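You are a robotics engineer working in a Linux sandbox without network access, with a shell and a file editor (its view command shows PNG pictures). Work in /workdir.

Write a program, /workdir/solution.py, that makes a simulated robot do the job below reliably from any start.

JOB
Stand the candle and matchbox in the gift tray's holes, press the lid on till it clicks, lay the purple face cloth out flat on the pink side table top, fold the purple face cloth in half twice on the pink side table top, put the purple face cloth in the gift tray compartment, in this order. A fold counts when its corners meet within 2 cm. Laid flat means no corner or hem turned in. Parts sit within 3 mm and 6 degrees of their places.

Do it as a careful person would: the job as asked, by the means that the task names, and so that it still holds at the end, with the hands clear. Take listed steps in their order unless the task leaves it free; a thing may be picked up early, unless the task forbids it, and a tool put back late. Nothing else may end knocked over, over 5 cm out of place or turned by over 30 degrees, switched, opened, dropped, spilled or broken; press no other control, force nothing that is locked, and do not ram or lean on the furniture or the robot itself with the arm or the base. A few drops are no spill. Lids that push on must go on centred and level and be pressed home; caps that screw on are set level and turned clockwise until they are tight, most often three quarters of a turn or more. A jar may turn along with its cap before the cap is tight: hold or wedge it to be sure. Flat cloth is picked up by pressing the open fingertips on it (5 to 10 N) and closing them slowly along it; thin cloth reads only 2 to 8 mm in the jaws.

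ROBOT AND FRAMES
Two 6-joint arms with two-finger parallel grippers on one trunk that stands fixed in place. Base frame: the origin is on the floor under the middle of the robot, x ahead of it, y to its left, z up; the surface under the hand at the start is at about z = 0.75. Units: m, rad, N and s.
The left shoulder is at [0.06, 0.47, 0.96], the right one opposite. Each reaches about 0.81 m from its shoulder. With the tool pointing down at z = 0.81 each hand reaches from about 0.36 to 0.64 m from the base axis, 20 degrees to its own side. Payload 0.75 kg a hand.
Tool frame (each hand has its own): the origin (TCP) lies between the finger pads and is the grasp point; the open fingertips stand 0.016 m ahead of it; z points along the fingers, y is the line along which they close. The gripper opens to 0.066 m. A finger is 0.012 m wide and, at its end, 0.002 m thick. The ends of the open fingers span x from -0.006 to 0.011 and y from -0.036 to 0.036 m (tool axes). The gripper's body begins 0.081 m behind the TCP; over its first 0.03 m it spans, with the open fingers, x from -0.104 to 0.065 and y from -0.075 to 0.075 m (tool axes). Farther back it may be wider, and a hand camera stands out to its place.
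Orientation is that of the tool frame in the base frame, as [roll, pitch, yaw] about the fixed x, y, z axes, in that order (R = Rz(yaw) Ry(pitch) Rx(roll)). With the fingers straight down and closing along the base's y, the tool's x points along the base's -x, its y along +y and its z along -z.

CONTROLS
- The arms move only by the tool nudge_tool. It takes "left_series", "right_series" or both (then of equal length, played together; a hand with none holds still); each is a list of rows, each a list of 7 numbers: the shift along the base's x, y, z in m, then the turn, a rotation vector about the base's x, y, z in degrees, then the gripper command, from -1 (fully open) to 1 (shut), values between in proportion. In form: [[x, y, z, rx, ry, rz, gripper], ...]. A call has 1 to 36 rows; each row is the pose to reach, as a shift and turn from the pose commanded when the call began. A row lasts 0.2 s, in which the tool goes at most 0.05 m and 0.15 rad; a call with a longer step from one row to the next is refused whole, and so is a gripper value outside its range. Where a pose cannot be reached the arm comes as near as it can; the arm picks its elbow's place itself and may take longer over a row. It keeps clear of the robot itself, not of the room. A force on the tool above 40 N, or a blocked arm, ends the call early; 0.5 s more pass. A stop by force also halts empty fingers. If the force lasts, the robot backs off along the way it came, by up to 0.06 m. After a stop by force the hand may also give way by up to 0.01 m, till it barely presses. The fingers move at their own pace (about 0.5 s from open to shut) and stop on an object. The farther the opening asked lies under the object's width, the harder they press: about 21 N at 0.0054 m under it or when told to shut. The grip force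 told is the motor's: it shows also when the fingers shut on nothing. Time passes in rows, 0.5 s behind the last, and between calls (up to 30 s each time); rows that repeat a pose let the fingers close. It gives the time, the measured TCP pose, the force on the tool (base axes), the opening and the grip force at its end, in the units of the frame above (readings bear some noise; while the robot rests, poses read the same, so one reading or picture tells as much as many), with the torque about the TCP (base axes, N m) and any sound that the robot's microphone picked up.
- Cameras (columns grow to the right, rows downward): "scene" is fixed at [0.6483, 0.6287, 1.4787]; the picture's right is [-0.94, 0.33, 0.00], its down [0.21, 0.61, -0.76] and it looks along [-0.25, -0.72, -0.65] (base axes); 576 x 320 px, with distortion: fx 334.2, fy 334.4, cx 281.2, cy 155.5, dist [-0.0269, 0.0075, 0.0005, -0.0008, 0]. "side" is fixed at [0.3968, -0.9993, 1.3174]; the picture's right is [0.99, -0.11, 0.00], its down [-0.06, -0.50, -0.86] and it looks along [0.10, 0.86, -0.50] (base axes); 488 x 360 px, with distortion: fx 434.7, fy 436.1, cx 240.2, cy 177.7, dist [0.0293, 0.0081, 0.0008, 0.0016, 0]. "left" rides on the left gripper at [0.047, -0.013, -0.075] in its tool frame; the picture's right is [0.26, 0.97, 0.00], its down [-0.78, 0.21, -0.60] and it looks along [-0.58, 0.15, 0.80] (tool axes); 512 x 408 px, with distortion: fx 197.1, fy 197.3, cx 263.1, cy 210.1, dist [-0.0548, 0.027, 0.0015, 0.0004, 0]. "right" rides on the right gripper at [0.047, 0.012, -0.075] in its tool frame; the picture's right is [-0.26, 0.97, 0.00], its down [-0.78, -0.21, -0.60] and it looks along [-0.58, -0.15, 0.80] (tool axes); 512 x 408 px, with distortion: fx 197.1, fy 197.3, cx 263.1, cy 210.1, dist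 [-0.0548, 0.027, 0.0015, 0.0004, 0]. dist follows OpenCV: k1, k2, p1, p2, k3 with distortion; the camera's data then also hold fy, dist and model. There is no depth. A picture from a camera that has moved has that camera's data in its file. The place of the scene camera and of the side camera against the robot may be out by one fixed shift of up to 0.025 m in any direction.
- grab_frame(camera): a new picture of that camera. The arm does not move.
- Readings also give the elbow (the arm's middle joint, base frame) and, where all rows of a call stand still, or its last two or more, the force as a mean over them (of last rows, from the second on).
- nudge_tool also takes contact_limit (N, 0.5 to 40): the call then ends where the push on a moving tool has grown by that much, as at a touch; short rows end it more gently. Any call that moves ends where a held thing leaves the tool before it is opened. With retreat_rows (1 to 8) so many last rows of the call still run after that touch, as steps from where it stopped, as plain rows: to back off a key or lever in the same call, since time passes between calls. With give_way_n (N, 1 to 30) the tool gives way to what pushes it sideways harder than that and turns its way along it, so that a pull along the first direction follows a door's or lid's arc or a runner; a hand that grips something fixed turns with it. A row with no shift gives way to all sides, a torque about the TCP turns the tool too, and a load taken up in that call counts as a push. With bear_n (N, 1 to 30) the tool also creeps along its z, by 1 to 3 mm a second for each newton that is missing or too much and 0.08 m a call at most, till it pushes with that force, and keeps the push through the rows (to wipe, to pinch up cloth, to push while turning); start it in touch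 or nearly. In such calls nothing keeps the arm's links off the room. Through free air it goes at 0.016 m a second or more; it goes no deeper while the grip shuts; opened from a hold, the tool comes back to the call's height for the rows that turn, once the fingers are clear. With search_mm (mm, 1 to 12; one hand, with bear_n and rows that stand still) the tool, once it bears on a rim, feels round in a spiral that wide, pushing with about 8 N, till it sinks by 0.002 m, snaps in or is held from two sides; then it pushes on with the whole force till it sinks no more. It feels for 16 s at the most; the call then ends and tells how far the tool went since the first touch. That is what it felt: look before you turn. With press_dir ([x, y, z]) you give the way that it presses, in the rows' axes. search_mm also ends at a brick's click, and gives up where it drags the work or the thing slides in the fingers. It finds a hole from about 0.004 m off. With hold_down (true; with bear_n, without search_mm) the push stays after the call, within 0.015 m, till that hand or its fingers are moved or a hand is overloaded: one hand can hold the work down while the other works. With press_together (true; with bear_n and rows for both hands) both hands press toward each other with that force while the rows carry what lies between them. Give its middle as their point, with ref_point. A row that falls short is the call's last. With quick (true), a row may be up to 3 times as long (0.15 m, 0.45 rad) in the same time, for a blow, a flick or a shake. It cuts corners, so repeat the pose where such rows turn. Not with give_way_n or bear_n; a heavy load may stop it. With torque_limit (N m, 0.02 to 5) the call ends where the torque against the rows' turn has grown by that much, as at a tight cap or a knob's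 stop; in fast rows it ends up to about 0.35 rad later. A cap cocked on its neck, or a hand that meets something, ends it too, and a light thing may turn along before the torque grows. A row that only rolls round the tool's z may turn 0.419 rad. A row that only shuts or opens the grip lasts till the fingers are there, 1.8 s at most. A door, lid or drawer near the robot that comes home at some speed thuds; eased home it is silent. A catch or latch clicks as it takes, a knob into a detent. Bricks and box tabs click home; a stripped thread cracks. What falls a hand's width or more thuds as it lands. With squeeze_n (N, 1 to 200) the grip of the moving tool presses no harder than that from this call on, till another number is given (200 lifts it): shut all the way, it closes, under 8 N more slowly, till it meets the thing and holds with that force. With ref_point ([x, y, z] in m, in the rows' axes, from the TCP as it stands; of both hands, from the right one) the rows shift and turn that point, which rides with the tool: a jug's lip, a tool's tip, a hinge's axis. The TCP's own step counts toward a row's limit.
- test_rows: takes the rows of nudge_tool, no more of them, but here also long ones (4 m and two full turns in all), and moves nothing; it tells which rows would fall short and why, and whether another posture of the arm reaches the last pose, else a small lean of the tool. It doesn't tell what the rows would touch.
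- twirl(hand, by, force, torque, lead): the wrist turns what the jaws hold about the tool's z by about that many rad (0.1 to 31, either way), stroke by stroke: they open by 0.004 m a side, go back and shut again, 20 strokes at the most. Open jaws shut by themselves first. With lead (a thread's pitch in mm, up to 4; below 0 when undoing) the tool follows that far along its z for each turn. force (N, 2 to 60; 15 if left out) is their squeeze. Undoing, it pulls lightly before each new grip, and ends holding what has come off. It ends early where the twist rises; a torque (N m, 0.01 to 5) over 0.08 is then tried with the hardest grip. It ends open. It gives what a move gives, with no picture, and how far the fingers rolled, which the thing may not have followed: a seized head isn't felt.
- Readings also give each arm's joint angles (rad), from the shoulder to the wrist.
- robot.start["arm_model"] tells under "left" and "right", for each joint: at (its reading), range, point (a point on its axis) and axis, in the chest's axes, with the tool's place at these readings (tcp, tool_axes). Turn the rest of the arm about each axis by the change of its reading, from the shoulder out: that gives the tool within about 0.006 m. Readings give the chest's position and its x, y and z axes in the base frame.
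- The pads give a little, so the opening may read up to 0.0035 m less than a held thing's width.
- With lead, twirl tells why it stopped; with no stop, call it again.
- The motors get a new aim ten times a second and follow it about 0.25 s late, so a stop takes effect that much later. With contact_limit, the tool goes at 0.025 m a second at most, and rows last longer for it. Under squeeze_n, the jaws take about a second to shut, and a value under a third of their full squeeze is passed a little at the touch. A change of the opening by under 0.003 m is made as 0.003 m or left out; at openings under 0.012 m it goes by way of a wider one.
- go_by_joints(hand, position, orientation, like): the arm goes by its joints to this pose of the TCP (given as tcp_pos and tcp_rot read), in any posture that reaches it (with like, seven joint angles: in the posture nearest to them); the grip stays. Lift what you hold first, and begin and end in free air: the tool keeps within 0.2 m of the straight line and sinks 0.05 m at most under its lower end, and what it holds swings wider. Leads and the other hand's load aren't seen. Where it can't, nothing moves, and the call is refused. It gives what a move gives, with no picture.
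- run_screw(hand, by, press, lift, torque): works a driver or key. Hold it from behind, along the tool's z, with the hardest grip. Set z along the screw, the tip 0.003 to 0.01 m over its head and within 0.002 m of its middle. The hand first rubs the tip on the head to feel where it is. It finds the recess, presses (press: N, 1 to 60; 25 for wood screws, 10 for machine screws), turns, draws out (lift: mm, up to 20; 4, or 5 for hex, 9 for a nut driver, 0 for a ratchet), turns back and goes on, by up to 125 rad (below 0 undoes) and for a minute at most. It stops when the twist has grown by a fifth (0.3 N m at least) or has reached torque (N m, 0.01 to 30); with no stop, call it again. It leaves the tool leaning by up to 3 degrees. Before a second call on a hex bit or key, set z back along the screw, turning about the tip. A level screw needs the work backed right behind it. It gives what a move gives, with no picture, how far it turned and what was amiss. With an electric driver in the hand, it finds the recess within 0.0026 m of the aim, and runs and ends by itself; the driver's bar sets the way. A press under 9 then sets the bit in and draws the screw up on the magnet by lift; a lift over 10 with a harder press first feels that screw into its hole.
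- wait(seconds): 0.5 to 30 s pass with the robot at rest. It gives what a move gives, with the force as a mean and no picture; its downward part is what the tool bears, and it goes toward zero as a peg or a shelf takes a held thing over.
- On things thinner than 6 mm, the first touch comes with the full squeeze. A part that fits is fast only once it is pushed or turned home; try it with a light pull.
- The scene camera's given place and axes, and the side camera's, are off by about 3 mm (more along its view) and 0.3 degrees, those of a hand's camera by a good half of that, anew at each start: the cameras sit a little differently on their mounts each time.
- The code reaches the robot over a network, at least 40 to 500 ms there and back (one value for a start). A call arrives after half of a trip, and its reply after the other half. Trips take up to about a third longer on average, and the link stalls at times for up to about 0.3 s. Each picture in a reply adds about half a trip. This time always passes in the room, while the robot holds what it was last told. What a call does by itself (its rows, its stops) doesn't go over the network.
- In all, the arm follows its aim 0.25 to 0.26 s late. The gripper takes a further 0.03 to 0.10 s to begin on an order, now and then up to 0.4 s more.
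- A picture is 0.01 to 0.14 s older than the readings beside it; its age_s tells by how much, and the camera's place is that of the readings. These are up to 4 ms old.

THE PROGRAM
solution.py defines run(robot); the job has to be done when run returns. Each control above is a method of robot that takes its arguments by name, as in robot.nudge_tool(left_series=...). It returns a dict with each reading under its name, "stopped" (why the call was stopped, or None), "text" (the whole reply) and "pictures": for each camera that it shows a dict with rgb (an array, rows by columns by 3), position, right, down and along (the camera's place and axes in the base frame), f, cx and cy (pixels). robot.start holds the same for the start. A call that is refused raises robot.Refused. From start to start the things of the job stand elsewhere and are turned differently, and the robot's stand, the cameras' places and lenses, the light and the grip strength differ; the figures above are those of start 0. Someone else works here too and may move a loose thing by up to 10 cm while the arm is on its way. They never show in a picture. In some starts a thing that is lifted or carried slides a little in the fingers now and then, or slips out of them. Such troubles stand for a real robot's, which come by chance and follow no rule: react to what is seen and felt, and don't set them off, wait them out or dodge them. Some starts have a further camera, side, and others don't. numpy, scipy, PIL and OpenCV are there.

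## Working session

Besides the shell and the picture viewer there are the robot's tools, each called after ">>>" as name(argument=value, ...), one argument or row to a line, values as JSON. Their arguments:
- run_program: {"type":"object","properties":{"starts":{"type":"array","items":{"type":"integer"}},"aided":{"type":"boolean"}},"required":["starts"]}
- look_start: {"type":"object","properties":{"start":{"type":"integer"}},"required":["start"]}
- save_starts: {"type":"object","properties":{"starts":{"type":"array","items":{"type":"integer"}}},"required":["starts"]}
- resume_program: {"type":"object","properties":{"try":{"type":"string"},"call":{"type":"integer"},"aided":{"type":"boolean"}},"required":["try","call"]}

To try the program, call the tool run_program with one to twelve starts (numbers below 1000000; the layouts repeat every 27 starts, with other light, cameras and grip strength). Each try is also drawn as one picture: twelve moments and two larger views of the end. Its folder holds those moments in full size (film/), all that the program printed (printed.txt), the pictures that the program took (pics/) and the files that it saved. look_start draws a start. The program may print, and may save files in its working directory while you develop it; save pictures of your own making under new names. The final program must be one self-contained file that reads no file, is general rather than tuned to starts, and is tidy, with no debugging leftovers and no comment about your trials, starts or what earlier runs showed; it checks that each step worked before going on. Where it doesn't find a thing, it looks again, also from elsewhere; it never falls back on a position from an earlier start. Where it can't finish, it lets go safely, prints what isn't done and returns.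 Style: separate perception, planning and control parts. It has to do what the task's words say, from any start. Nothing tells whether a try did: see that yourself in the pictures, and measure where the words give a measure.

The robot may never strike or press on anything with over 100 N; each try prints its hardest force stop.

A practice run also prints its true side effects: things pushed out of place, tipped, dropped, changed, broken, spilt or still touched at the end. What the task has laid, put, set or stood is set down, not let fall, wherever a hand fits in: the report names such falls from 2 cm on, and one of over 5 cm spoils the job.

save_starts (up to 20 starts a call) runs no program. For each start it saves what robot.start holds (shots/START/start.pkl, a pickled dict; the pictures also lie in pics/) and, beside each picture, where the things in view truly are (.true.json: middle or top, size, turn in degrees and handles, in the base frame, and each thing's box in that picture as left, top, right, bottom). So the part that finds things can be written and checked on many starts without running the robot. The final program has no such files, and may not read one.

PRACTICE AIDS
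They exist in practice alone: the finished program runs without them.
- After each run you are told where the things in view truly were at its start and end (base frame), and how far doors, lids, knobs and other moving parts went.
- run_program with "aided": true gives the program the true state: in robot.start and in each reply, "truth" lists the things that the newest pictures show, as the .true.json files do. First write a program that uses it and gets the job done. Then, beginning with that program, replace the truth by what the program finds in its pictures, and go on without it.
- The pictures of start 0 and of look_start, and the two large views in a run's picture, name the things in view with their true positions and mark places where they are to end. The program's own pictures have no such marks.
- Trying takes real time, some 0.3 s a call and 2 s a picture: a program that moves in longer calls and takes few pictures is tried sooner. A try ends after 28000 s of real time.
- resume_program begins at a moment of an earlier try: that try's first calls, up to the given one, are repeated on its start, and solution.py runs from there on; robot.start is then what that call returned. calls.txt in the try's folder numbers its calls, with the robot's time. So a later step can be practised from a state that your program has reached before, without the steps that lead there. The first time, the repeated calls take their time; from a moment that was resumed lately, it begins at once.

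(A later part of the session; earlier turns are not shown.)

>>> run_program(
  starts=[54,55,56,57,58,59,62,65],
  aided=true,
)

```text
start 54: the program ran to its end; ended at 420 s after 278 calls; force stops 0; side effects: none; picture: runs/027_start54/film.png
truly, at the start (base frame, m): lavender tin candle middle [0.584, -0.228, 0.776], turned -41.0 degrees; teal matchbox middle [0.33, -0.478, 0.768], turned 66.0 degrees; gold tin lid middle [0.432, -0.414, 0.758], turned -152.0 degrees; purple face cloth middle [0.615, -0.498, 0.77], its own corners [[0.635, -0.425, 0.756], [0.559, -0.487, 0.753], [0.598, -0.641, 0.753], [0.712, -0.435, 0.754]], 36% lying open; pink side table top top [0.533, -0.058, 0.75], turned -90.0 degrees; gift tray compartment top [0.412, -0.141, 0.755], turned -90.0 degrees; wooden gift tray middle [0.412, -0.18, 0.762], turned -90.0 degrees; toy frog middle [0.702, 0.053, 0.814], turned -104.0 degrees; toy mouse middle [0.708, 0.104, 0.803], turned -104.0 degrees; toy duck middle [0.71, 0.138, 0.792], turned -98.0 degrees; toy crab middle [0.698, 0.176, 0.797], turned -98.0 degrees; toy owl middle [0.762, 0.051, 0.846], turned -104.0 degrees; toy pig middle [0.761, 0.099, 0.847], turned -104.0 degrees; toy lamb middle [0.698, 0.212, 0.796], turned -98.0 degrees; clear display stand middle [0.734, 0.126, 0.783], turned -90.0 degrees; pink bauble middle [0.655, 0.28, 0.785], turned -90.0 degrees
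truly, at the end (base frame, m): lavender tin candle middle [0.584, -0.228, 0.776], turned -41.0 degrees; teal matchbox middle [0.33, -0.478, 0.768], turned 66.0 degrees; gold tin lid middle [0.432, -0.414, 0.758], turned -152.0 degrees; purple face cloth middle [0.406, -0.143, 0.768], its own corners [[0.473, -0.073, 0.758], [0.47, -0.08, 0.764], [0.472, -0.08, 0.77], [0.473, -0.088, 0.776]], 25% lying open; pink side table top top [0.533, -0.058, 0.75], turned -90.0 degrees; gift tray compartment top [0.412, -0.141, 0.755], turned -90.0 degrees; small film bag middle [0.493, 0.506, 0.752]; pink glass bead middle [0.444, 0.567, 0.757], turned -50.0 degrees; steel tweezers middle [0.318, 0.592, 0.754], turned 1.0 degrees; snow globe middle [0.669, 0.475, 0.894], turned -90.0 degrees; white thread spool middle [0.646, 0.402, 0.778], turned -90.0 degrees; boxed eraser middle [0.656, 0.356, 0.782], turned -94.0 degrees; wooden gift tray middle [0.412, -0.18, 0.762], turned -90.0 degrees; clear craft case lid middle [0.681, 0.341, 0.82], turned to -0.0 degrees (shut 0.0, open 170.0); pink bauble middle [0.655, 0.28, 0.785], turned -90.0 degrees; teal mini stamp middle [0.663, 0.399, 0.782], turned -90.0 degrees
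truly, parts that move: clear craft case lid turns from 0 (shut) to 170 (open) degrees: -0 at the start, -0 to -0 on the way, -0 at the end; upper organiser drawer slides from 0 (shut) to 62 (open) mm: 0 at the start, 0 to 0 on the way, 0 at the end; pale pink case lid turns from 0 (shut) to 170 (open) degrees: 0 at the start, 0 to 0 on the way, 0 at the end; bright pink case lid turns from 0 (shut) to 170 (open) degrees: 0 at the start, 0 to 0 on the way, 0 at the end; pink table drawer slides from 0 (shut) to 210 (open) mm: 0 at the start, 0 to 0 on the way, 0 at the end; tweezers leaf turns from 6 (shut) to 0 (open) degrees: -0 at the start, -0 to -0 on the way, -0 at the end
calls 278 real 1142

start 55: the program ran to its end; ended at 610 s after 340 calls; force stops 0; side effects: none; picture: runs/027_start55/film.png
truly, at the start (base frame, m): lavender tin candle middle [0.589, -0.046, 0.776], turned 149.0 degrees; teal matchbox middle [0.445, -0.405, 0.768], turned -145.0 degrees; gold tin lid middle [0.367, -0.4, 0.758], turned 74.0 degrees; purple face cloth middle [0.598, -0.505, 0.77], its own corners [[0.608, -0.43, 0.754], [0.541, -0.504, 0.753], [0.6, -0.647, 0.753], [0.687, -0.429, 0.754]], 34% lying open; pink side table top top [0.533, -0.058, 0.75], turned -90.0 degrees; gift tray compartment top [0.412, -0.141, 0.755], turned -90.0 degrees; pink glass bead middle [0.444, 0.567, 0.757], turned -50.0 degrees; curled wax shaving middle [0.415, 0.586, 0.751], turned 45.0 degrees; curled wax shaving middle [0.405, 0.567, 0.751], turned 0.0 degrees; curled wax shaving middle [0.419, 0.566, 0.751], turned 38.0 degrees; curled wax shaving middle [0.413, 0.597, 0.751], turned 50.0 degrees; curled wax shaving middle [0.388, 0.568, 0.751],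 turned 105.0 degrees; curled wax shaving middle [0.377, 0.579, 0.751], turned -2.0 degrees; curled wax shaving middle [0.379, 0.568, 0.751], turned 81.0 degrees; green resin bow middle [0.444, 0.593, 0.752], turned -110.0 degrees; curled wax shaving middle [0.41, 0.611, 0.751], turned 33.0 degrees
truly, at the end (base frame, m): lavender tin candle middle [0.59, -0.046, 0.776], turned 149.0 degrees; teal matchbox middle [0.445, -0.405, 0.768], turned -145.0 degrees; gold tin lid middle [0.367, -0.4, 0.758], turned 74.0 degrees; purple face cloth middle [0.408, -0.137, 0.768], its own corners [[0.482, -0.089, 0.779], [0.475, -0.069, 0.773], [0.472, -0.071, 0.767], [0.475, -0.071, 0.758]], 26% lying open; pink side table top top [0.533, -0.058, 0.75], turned -90.0 degrees; gift tray compartment top [0.412, -0.141, 0.755], turned -90.0 degrees; small film bag middle [0.493, 0.506, 0.752]; pink table drawer middle [0.427, 0.387, 0.675], slid to 0.0 (shut 0.0, open 0.21); pink glass bead middle [0.444, 0.567, 0.757], turned -50.0 degrees; steel tweezers middle [0.318, 0.592, 0.754], turned 1.0 degrees; snow globe middle [0.669, 0.475, 0.894], turned -90.0 degrees; tweezers leaf middle [0.305, 0.601, 0.755], turned to -0.0 degrees (shut 6.0, open 0.0); wooden gift tray middle [0.412, -0.18, 0.762], turned -90.0 degrees; white thread spool middle [0.646, 0.402, 0.778], turned -90.0 degrees; boxed eraser middle [0.656, 0.356, 0.782], turned -94.0 degrees; clear craft case lid middle [0.681, 0.341, 0.82], turned to -0.0 degrees (shut 0.0, open 170.0)
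truly, parts that move: pink table drawer slides from 0 (shut) to 210 (open) mm: 0 at the start, 0 to 0 on the way, 0 at the end; tweezers leaf turns from 6 (shut) to 0 (open) degrees: -0 at the start, -0 to -0 on the way, -0 at the end; clear craft case lid turns from 0 (shut) to 170 (open) degrees: -0 at the start, -0 to -0 on the way, -0 at the end; upper organiser drawer slides from 0 (shut) to 62 (open) mm: 0 at the start, 0 to 0 on the way, 0 at the end; bright pink case lid turns from 0 (shut) to 170 (open) degrees: 0 at the start, 0 to 0 on the way, 0 at the end; pale pink case lid turns from 0 (shut) to 170 (open) degrees: 0 at the start, 0 to 0 on the way, 0 at the end
calls 340 real 1548

start 56: the program ran to its end; ended at 574 s after 316 calls; force stops 0; side effects: none; picture: runs/027_start56/film.png
truly, at the start (base frame, m): lavender tin candle middle [0.577, -0.106, 0.776], turned 156.0 degrees; teal matchbox middle [0.417, -0.405, 0.768], turned 165.0 degrees; gold tin lid middle [0.588, -0.258, 0.758], turned 160.0 degrees; purple face cloth middle [0.511, -0.474, 0.771], its own corners [[0.517, -0.407, 0.753], [0.452, -0.481, 0.753], [0.551, -0.613, 0.753], [0.572, -0.386, 0.754]], 33% lying open; pink side table top top [0.533, -0.058, 0.75], turned -90.0 degrees; gift tray compartment top [0.412, -0.141, 0.755], turned -90.0 degrees; wooden gift tray middle [0.412, -0.18, 0.762], turned -90.0 degrees; toy frog middle [0.702, 0.053, 0.814], turned -104.0 degrees; toy mouse middle [0.708, 0.104, 0.803], turned -104.0 degrees; toy duck middle [0.71, 0.138, 0.792], turned -98.0 degrees; toy crab middle [0.698, 0.176, 0.797], turned -98.0 degrees; toy owl middle [0.762, 0.051, 0.846], turned -104.0 degrees; toy lamb middle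 [0.698, 0.212, 0.796], turned -98.0 degrees; toy pig middle [0.761, 0.099, 0.847], turned -104.0 degrees; clear display stand middle [0.734, 0.126, 0.783], turned -90.0 degrees; pink bauble middle [0.655, 0.28, 0.785], turned -90.0 degrees
truly, at the end (base frame, m): lavender tin candle middle [0.577, -0.106, 0.776], turned 156.0 degrees; teal matchbox middle [0.417, -0.405, 0.768], turned 165.0 degrees; gold tin lid middle [0.588, -0.258, 0.758], turned 160.0 degrees; purple face cloth middle [0.408, -0.143, 0.768], its own corners [[0.474, -0.08, 0.764], [0.478, -0.078, 0.767], [0.476, -0.076, 0.758], [0.46, -0.084, 0.764]], 27% lying open; pink side table top top [0.533, -0.058, 0.75], turned -90.0 degrees; gift tray compartment top [0.412, -0.141, 0.755], turned -90.0 degrees; small film bag middle [0.493, 0.506, 0.752]; pink table drawer middle [0.427, 0.387, 0.675], slid to 0.0 (shut 0.0, open 0.21); pink glass bead middle [0.444, 0.567, 0.757], turned -50.0 degrees; steel tweezers middle [0.318, 0.592, 0.754], turned 1.0 degrees; snow globe middle [0.669, 0.475, 0.894], turned -90.0 degrees; tweezers leaf middle [0.305, 0.601, 0.755], turned to -0.0 degrees (shut 6.0, open 0.0); white thread spool middle [0.646, 0.402, 0.778], turned -90.0 degrees; wooden gift tray middle [0.412, -0.18, 0.762], turned -90.0 degrees; boxed eraser middle [0.656, 0.356, 0.782], turned -94.0 degrees; clear craft case lid middle [0.681, 0.341, 0.82], turned to -0.0 degrees (shut 0.0, open 170.0)
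truly, parts that move: pink table drawer slides from 0 (shut) to 210 (open) mm: 0 at the start, 0 to 0 on the way, 0 at the end; tweezers leaf turns from 6 (shut) to 0 (open) degrees: -0 at the start, -0 to -0 on the way, -0 at the end; clear craft case lid turns from 0 (shut) to 170 (open) degrees: -0 at the start, -0 to -0 on the way, -0 at the end; upper organiser drawer slides from 0 (shut) to 62 (open) mm: 0 at the start, 0 to 0 on the way, 0 at the end; bright pink case lid turns from 0 (shut) to 170 (open) degrees: 0 at the start, 0 to 0 on the way, 0 at the end; pale pink case lid turns from 0 (shut) to 170 (open) degrees: 0 at the start, 0 to 0 on the way, 0 at the end; lower organiser drawer slides from 0 (shut) to 62 (open) mm: 0 at the start, 0 to 0 on the way, 0 at the end
calls 316 real 1519

start 57: the program ran to its end; ended at 329 s after 183 calls; force stops 0; side effects: none; picture: runs/027_start57/film.png
truly, at the start (base frame, m): lavender tin candle middle [0.609, -0.122, 0.776], turned 155.0 degrees; teal matchbox middle [0.446, -0.404, 0.768], turned 56.0 degrees; gold tin lid middle [0.616, -0.286, 0.758], turned 146.0 degrees; purple face cloth middle [0.622, -0.488, 0.771], its own corners [[0.595, -0.413, 0.756], [0.572, -0.511, 0.753], [0.69, -0.614, 0.753], [0.663, -0.389, 0.754]], 33% lying open; pink side table top top [0.533, -0.058, 0.75], turned -90.0 degrees; gift tray compartment top [0.412, -0.141, 0.755], turned -90.0 degrees; wooden gift tray middle [0.412, -0.18, 0.762], turned -90.0 degrees; toy frog middle [0.702, 0.053, 0.814], turned -104.0 degrees; toy mouse middle [0.708, 0.104, 0.803], turned -104.0 degrees; toy crab middle [0.698, 0.176, 0.797], turned -98.0 degrees; toy duck middle [0.71, 0.138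, 0.792], turned -98.0 degrees; toy owl middle [0.762, 0.051, 0.846], turned -104.0 degrees; toy lamb middle [0.698, 0.212, 0.796], turned -98.0 degrees; toy pig middle [0.761, 0.099, 0.847], turned -104.0 degrees; pink bauble middle [0.655, 0.28, 0.785], turned -90.0 degrees; clear display stand middle [0.734, 0.126, 0.783], turned -90.0 degrees
truly, at the end (base frame, m): lavender tin candle middle [0.609, -0.122, 0.776], turned 155.0 degrees; teal matchbox middle [0.446, -0.404, 0.768], turned 56.0 degrees; gold tin lid middle [0.616, -0.286, 0.758], turned 146.0 degrees; purple face cloth middle [0.498, 0.119, 0.757], its own corners [[0.58, 0.002, 0.766], [0.548, 0.255, 0.767], [0.556, 0.259, 0.754], [0.58, -0.013, 0.755]], 51% lying open; pink side table top top [0.533, -0.058, 0.75], turned -90.0 degrees; gift tray compartment top [0.412, -0.141, 0.755], turned -90.0 degrees; wooden gift tray middle [0.412, -0.18, 0.762], turned -90.0 degrees; toy frog middle [0.702, 0.053, 0.814], turned -104.0 degrees; toy crab middle [0.698, 0.176, 0.797], turned -98.0 degrees; toy mouse middle [0.708, 0.104, 0.803], turned -104.0 degrees; toy lamb middle [0.698, 0.212, 0.796], turned -98.0 degrees; pink bauble middle [0.655, 0.28, 0.785], turned -90.0 degrees; bright pink case lid middle [0.718, 0.296, 0.847], turned to 0.0 degrees (shut 0.0, open 170.0); toy chick middle [0.762, 0.148, 0.847], turned -104.0 degrees; toy duck middle [0.71, 0.138, 0.792], turned -98.0 degrees; toy pig middle [0.761, 0.099, 0.847], turned -104.0 degrees
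truly, parts that move: pink table drawer slides from 0 (shut) to 210 (open) mm: 0 at the start, 0 to 0 on the way, 0 at the end; tweezers leaf turns from 6 (shut) to 0 (open) degrees: -0 at the start, -0 to -0 on the way, -0 at the end; clear craft case lid turns from 0 (shut) to 170 (open) degrees: -0 at the start, -0 to -0 on the way, -0 at the end; upper organiser drawer slides from 0 (shut) to 62 (open) mm: 0 at the start, 0 to 0 on the way, 0 at the end; bright pink case lid turns from 0 (shut) to 170 (open) degrees: 0 at the start, 0 to 0 on the way, 0 at the end; pale pink case lid turns from 0 (shut) to 170 (open) degrees: 0 at the start, 0 to 0 on the way, 0 at the end
calls 183 real 867

start 58: the program ran to its end; ended at 413 s after 268 calls; force stops 0; side effects: none; picture: runs/027_start58/film.png
truly, at the start (base frame, m): lavender tin candle middle [0.646, -0.11, 0.776], turned 77.0 degrees; teal matchbox middle [0.366, -0.434, 0.768], turned -150.0 degrees; gold tin lid middle [0.599, -0.24, 0.758], turned -166.0 degrees; purple face cloth middle [0.55, -0.515, 0.772], its own corners [[0.561, -0.436, 0.757], [0.497, -0.514, 0.753], [0.554, -0.656, 0.753], [0.638, -0.444, 0.755]], 33% lying open; pink side table top top [0.533, -0.058, 0.75], turned -90.0 degrees; gift tray compartment top [0.412, -0.141, 0.755], turned -90.0 degrees; wooden gift tray middle [0.412, -0.18, 0.762], turned -90.0 degrees; toy frog middle [0.702, 0.053, 0.814], turned -104.0 degrees; toy mouse middle [0.708, 0.104, 0.803], turned -104.0 degrees; toy duck middle [0.71, 0.138, 0.792], turned -98.0 degrees; toy crab middle [0.698, 0.176, 0.797], turned -98.0 degrees; toy owl middle [0.762, 0.051, 0.846], turned -104.0 degrees; toy lamb middle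 [0.698, 0.212, 0.796], turned -98.0 degrees; toy pig middle [0.761, 0.099, 0.847], turned -104.0 degrees; clear display stand middle [0.734, 0.126, 0.783], turned -90.0 degrees; pink bauble middle [0.655, 0.28, 0.785], turned -90.0 degrees
truly, at the end (base frame, m): lavender tin candle middle [0.646, -0.11, 0.776], turned 77.0 degrees; teal matchbox middle [0.366, -0.434, 0.768], turned -150.0 degrees; gold tin lid middle [0.599, -0.24, 0.758], turned -166.0 degrees; purple face cloth middle [0.41, -0.142, 0.768], its own corners [[0.474, -0.081, 0.776], [0.479, -0.074, 0.768], [0.474, -0.076, 0.764], [0.476, -0.078, 0.758]], 26% lying open; pink side table top top [0.533, -0.058, 0.75], turned -90.0 degrees; gift tray compartment top [0.412, -0.141, 0.755], turned -90.0 degrees; small film bag middle [0.493, 0.506, 0.752]; pink glass bead middle [0.444, 0.567, 0.757], turned -50.0 degrees; snow globe middle [0.669, 0.475, 0.894], turned -90.0 degrees; white thread spool middle [0.646, 0.402, 0.778], turned -90.0 degrees; boxed eraser middle [0.656, 0.356, 0.782], turned -94.0 degrees; wooden gift tray middle [0.412, -0.18, 0.762], turned -90.0 degrees; clear craft case lid middle [0.681, 0.341, 0.82], turned to -0.0 degrees (shut 0.0, open 170.0); pink bauble middle [0.655, 0.28, 0.785], turned -90.0 degrees; teal mini stamp middle [0.663, 0.399, 0.782], turned -90.0 degrees; yellow glass bead middle [0.475, 0.609, 0.756], turned -70.0 degrees
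truly, parts that move: clear craft case lid turns from 0 (shut) to 170 (open) degrees: -0 at the start, -0 to -0 on the way, -0 at the end; bright pink case lid turns from 0 (shut) to 170 (open) degrees: 0 at the start, 0 to 0 on the way, 0 at the end; pale pink case lid turns from 0 (shut) to 170 (open) degrees: 0 at the start, 0 to 0 on the way, 0 at the end; upper organiser drawer slides from 0 (shut) to 62 (open) mm: 0 at the start, 0 to 0 on the way, 0 at the end; pink table drawer slides from 0 (shut) to 210 (open) mm: 0 at the start, 0 to 0 on the way, 0 at the end; tweezers leaf turns from 6 (shut) to 0 (open) degrees: -0 at the start, -0 to -0 on the way, -0 at the end; lower organiser drawer slides from 0 (shut) to 62 (open) mm: 0 at the start, 0 to 0 on the way, 0 at the end
calls 268 real 1124

start 59: the program ran to its end; ended at 393 s after 257 calls; force stops 0; side effects: none; picture: runs/027_start59/film.png
truly, at the start (base frame, m): lavender tin candle middle [0.611, -0.149, 0.776], turned -18.0 degrees; teal matchbox middle [0.462, -0.452, 0.768], turned -38.0 degrees; gold tin lid middle [0.596, -0.263, 0.758], turned -99.0 degrees; purple face cloth middle [0.589, -0.503, 0.773], its own corners [[0.588, -0.426, 0.753], [0.544, -0.511, 0.753], [0.623, -0.64, 0.753], [0.658, -0.42, 0.754]], 32% lying open; pink side table top top [0.533, -0.058, 0.75], turned -90.0 degrees; gift tray compartment top [0.412, -0.141, 0.755], turned -90.0 degrees; wooden gift tray middle [0.412, -0.18, 0.762], turned -90.0 degrees; toy frog middle [0.702, 0.053, 0.814], turned -104.0 degrees; toy mouse middle [0.708, 0.104, 0.803], turned -104.0 degrees; toy crab middle [0.698, 0.176, 0.797], turned -98.0 degrees; toy duck middle [0.71, 0.138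, 0.792], turned -98.0 degrees; toy owl middle [0.762, 0.051, 0.846], turned -104.0 degrees; toy lamb middle [0.698, 0.212, 0.796], turned -98.0 degrees; toy pig middle [0.761, 0.099, 0.847], turned -104.0 degrees; clear display stand middle [0.734, 0.126, 0.783], turned -90.0 degrees; pink bauble middle [0.655, 0.28, 0.785], turned -90.0 degrees
truly, at the end (base frame, m): lavender tin candle middle [0.611, -0.149, 0.776], turned -18.0 degrees; teal matchbox middle [0.462, -0.452, 0.768], turned -38.0 degrees; gold tin lid middle [0.596, -0.263, 0.758], turned -99.0 degrees; purple face cloth middle [0.413, -0.138, 0.769], its own corners [[0.477, -0.079, 0.765], [0.48, -0.071, 0.758], [0.489, -0.091, 0.77], [0.488, -0.084, 0.762]], 26% lying open; pink side table top top [0.533, -0.058, 0.75], turned -90.0 degrees; gift tray compartment top [0.412, -0.141, 0.755], turned -90.0 degrees; small film bag middle [0.494, 0.506, 0.752]; pink glass bead middle [0.444, 0.567, 0.757], turned -50.0 degrees; steel tweezers middle [0.318, 0.592, 0.754], turned 1.0 degrees; snow globe middle [0.67, 0.475, 0.894], turned -90.0 degrees; tweezers leaf middle [0.305, 0.6, 0.755], turned to -0.0 degrees (shut 6.0, open 0.0); wooden gift tray middle [0.412, -0.18, 0.762], turned -90.0 degrees; white thread spool middle [0.647, 0.402, 0.778], turned -90.0 degrees; boxed eraser middle [0.656, 0.356, 0.782], turned -94.0 degrees; clear craft case lid middle [0.681, 0.341, 0.82], turned to -0.0 degrees (shut 0.0, open 170.0); pink bauble middle [0.655, 0.28, 0.785], turned -90.0 degrees
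truly, parts that move: tweezers leaf turns from 6 (shut) to 0 (open) degrees: -0 at the start, -0 to -0 on the way, -0 at the end; clear craft case lid turns from 0 (shut) to 170 (open) degrees: -0 at the start, -0 to -0 on the way, -0 at the end; upper organiser drawer slides from 0 (shut) to 62 (open) mm: 0 at the start, 0 to 0 on the way, 0 at the end; bright pink case lid turns from 0 (shut) to 170 (open) degrees: 0 at the start, 0 to 0 on the way, 0 at the end; pale pink case lid turns from 0 (shut) to 170 (open) degrees: 0 at the start, 0 to 0 on the way, 0 at the end; pink table drawer slides from 0 (shut) to 210 (open) mm: 0 at the start, 0 to 0 on the way, 0 at the end
calls 257 real 968

start 62: the program ran to its end; ended at 474 s after 284 calls; force stops 0; side effects: none; picture: runs/027_start62/film.png
truly, at the start (base frame, m): lavender tin candle middle [0.396, -0.38, 0.776], turned -14.0 degrees; teal matchbox middle [0.302, -0.418, 0.768], turned 175.0 degrees; gold tin lid middle [0.561, -0.233, 0.758], turned -83.0 degrees; purple face cloth middle [0.542, -0.493, 0.773], its own corners [[0.547, -0.416, 0.753], [0.497, -0.501, 0.753], [0.57, -0.63, 0.753], [0.622, -0.419, 0.755]], 32% lying open; pink side table top top [0.483, -0.058, 0.75], turned -90.0 degrees; gift tray compartment top [0.362, -0.141, 0.755], turned -90.0 degrees; wooden gift tray middle [0.362, -0.18, 0.762], turned -90.0 degrees; toy frog middle [0.652, 0.053, 0.814], turned -104.0 degrees; toy mouse middle [0.658, 0.104, 0.803], turned -104.0 degrees; toy duck middle [0.66, 0.138, 0.792], turned -98.0 degrees; toy crab middle [0.648, 0.176, 0.797], turned -98.0 degrees; toy owl middle [0.712, 0.051, 0.846], turned -104.0 degrees
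truly, at the end (base frame, m): lavender tin candle middle [0.396, -0.38, 0.776], turned -14.0 degrees; teal matchbox middle [0.302, -0.418, 0.768], turned 175.0 degrees; gold tin lid middle [0.561, -0.233, 0.758], turned -83.0 degrees; purple face cloth middle [0.471, 0.136, 0.757], its own corners [[0.52, 0.267, 0.772], [0.549, 0.029, 0.763], [0.554, 0.003, 0.753], [0.521, 0.278, 0.762]], 51% lying open; pink side table top top [0.483, -0.058, 0.75], turned -90.0 degrees; gift tray compartment top [0.362, -0.141, 0.755], turned -90.0 degrees; wooden gift tray middle [0.362, -0.18, 0.762], turned -90.0 degrees; toy crab middle [0.648, 0.176, 0.797], turned -98.0 degrees; toy frog middle [0.652, 0.053, 0.814], turned -104.0 degrees; toy mouse middle [0.658, 0.104, 0.803], turned -104.0 degrees; toy lamb middle [0.648, 0.212, 0.796], turned -98.0 degrees; toy chick middle [0.712, 0.148, 0.847], turned -104.0 degrees; bright pink case lid middle [0.668, 0.296, 0.847], turned to 0.0 degrees (shut 0.0, open 170.0); toy bear middle [0.711, 0.199, 0.848], turned -104.0 degrees; toy pig middle [0.711, 0.099, 0.847], turned -104.0 degrees; pink bauble middle [0.605, 0.28, 0.785], turned -90.0 degrees
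truly, parts that move: clear craft case lid turns from 0 (shut) to 170 (open) degrees: -0 at the start, -0 to -0 on the way, -0 at the end; upper organiser drawer slides from 0 (shut) to 62 (open) mm: 0 at the start, 0 to 0 on the way, 0 at the end; pale pink case lid turns from 0 (shut) to 170 (open) degrees: 0 at the start, 0 to 0 on the way, 0 at the end; bright pink case lid turns from 0 (shut) to 170 (open) degrees: 0 at the start, 0 to 0 on the way, 0 at the end; tweezers leaf turns from 6 (shut) to 0 (open) degrees: -0 at the start, -0 to -0 on the way, -0 at the end
calls 284 real 1238

start 65: the program ran to its end; ended at 487 s after 286 calls; force stops 0; side effects: none; picture: runs/027_start65/film.png
truly, at the start (base frame, m): lavender tin candle middle [0.619, -0.122, 0.776], turned 81.0 degrees; teal matchbox middle [0.317, -0.469, 0.768], turned -46.0 degrees; gold tin lid middle [0.604, -0.251, 0.758], turned -112.0 degrees; purple face cloth middle [0.502, -0.498, 0.771], its own corners [[0.516, -0.424, 0.755], [0.446, -0.495, 0.753], [0.494, -0.639, 0.753], [0.592, -0.428, 0.754]], 34% lying open; pink side table top top [0.483, -0.058, 0.75], turned -90.0 degrees; gift tray compartment top [0.362, -0.141, 0.755], turned -90.0 degrees; wooden gift tray middle [0.362, -0.18, 0.762], turned -90.0 degrees; toy frog middle [0.652, 0.053, 0.814], turned -104.0 degrees; toy mouse middle [0.658, 0.104, 0.803], turned -104.0 degrees; toy duck middle [0.66, 0.138, 0.792], turned -98.0 degrees; toy crab middle [0.648, 0.176, 0.797], turned -98.0 degrees; toy owl middle [0.712, 0.051, 0.846], turned -104.0 degrees
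truly, at the end (base frame, m): lavender tin candle middle [0.619, -0.122, 0.776], turned 81.0 degrees; teal matchbox middle [0.317, -0.469, 0.768], turned -46.0 degrees; gold tin lid middle [0.604, -0.251, 0.758], turned -112.0 degrees; purple face cloth middle [0.486, 0.133, 0.757], its own corners [[0.557, -0.004, 0.757], [0.56, 0.01, 0.767], [0.545, 0.269, 0.77], [0.55, 0.268, 0.753]], 52% lying open; pink side table top top [0.483, -0.058, 0.75], turned -90.0 degrees; gift tray compartment top [0.362, -0.141, 0.755], turned -90.0 degrees; wooden gift tray middle [0.362, -0.18, 0.762], turned -90.0 degrees; toy crab middle [0.648, 0.176, 0.797], turned -98.0 degrees; bright pink case lid middle [0.668, 0.296, 0.847], turned to 0.0 degrees (shut 0.0, open 170.0); toy frog middle [0.652, 0.053, 0.814], turned -104.0 degrees; toy chick middle [0.712, 0.148, 0.847], turned -104.0 degrees; toy bear middle [0.711, 0.199, 0.848], turned -104.0 degrees; toy mouse middle [0.658, 0.104, 0.803], turned -104.0 degrees; toy lamb middle [0.648, 0.212, 0.796], turned -98.0 degrees; toy pig middle [0.711, 0.099, 0.847], turned -104.0 degrees; pink bauble middle [0.605, 0.28, 0.785], turned -90.0 degrees
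truly, parts that move: clear craft case lid turns from 0 (shut) to 170 (open) degrees: -0 at the start, -0 to -0 on the way, -0 at the end; upper organiser drawer slides from 0 (shut) to 62 (open) mm: 0 at the start, 0 to 0 on the way, 0 at the end; pale pink case lid turns from 0 (shut) to 170 (open) degrees: 0 at the start, 0 to 0 on the way, 0 at the end; bright pink case lid turns from 0 (shut) to 170 (open) degrees: 0 at the start, 0 to 0 on the way, 0 at the end; lower organiser drawer slides from 0 (shut) to 62 (open) mm: 0 at the start, 0 to 0 on the way, 0 at the end; tweezers leaf turns from 6 (shut) to 0 (open) degrees: -0 at the start, -0 to -0 on the way, -0 at the end; pink table drawer slides from 0 (shut) to 210 (open) mm: 0 at the start, 0 to 0 on the way, 0 at the end
calls 286 real 1210
```

```bash
cd /workdir; ls dev | head -100; wc -l dev/src/*; ls runs | tail -20
```

```text
ba.pkl
big.py
build.py
cal.pkl
clib.py
e1.py
e10.py
e11.py
e12.py
e13.py
e14.py
e15.py
e16.py
e2.py
e3.py
e4.py
e5.py
e6.py
e7.py
e8.py
e9.py
ev.py
explib.py
fake.py
geo0.py
harness.py
layouts.png
lib.py
m.png
m2.png
mont.py
parts.pkl
plib.py
pr.sh
rr.sh
show.py
snaps.py
src
src_024
src_025
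src_026
st.sh
summ.py
summ2.py
t1.py
t10.py
t11.py
t12.py
t13.py
t14.py
t15.py
t16.py
t17.py
t18.py
t19.py
t2.py
t20.py
t21.py
t22.py
t23.py
t24.py
t25.py
t26.py
t27.py
t28.py
t29.py
t3.py
t30.py
t31.py
t32.py
t33.py
t34.py
t35.py
t36.py
t37.py
t38.py
t39.py
t4.py
t40.py
t41.py
t42.py
t43.py
t44.py
t45.py
t46.py
t47.py
t48.py
t49.py
t5.py
t50.py
t51.py
t52.py
t6.py
t7.py
t8.py
t9.py
wlib.py
xlib.py
ylib.py
  213 dev/src/10_base.py
  465 dev/src/20_view.py
  186 dev/src/22_parts.py
  130 dev/src/24_cloth.py
  183 dev/src/30_control.py
   29 dev/src/40_start.py
  238 dev/src/42_part_plan.py
  473 dev/src/44_cloth_plan.py
   27 dev/src/50_run.py
 1944 total
025_start2
025_start22
026_start54
026_start55
026_start56
026_start57
026_start58
026_start59
026_start60
026_start62
026_start65
026_start66
027_start54
027_start55
027_start56
027_start57
027_start58
027_start59
027_start62
027_start65
```

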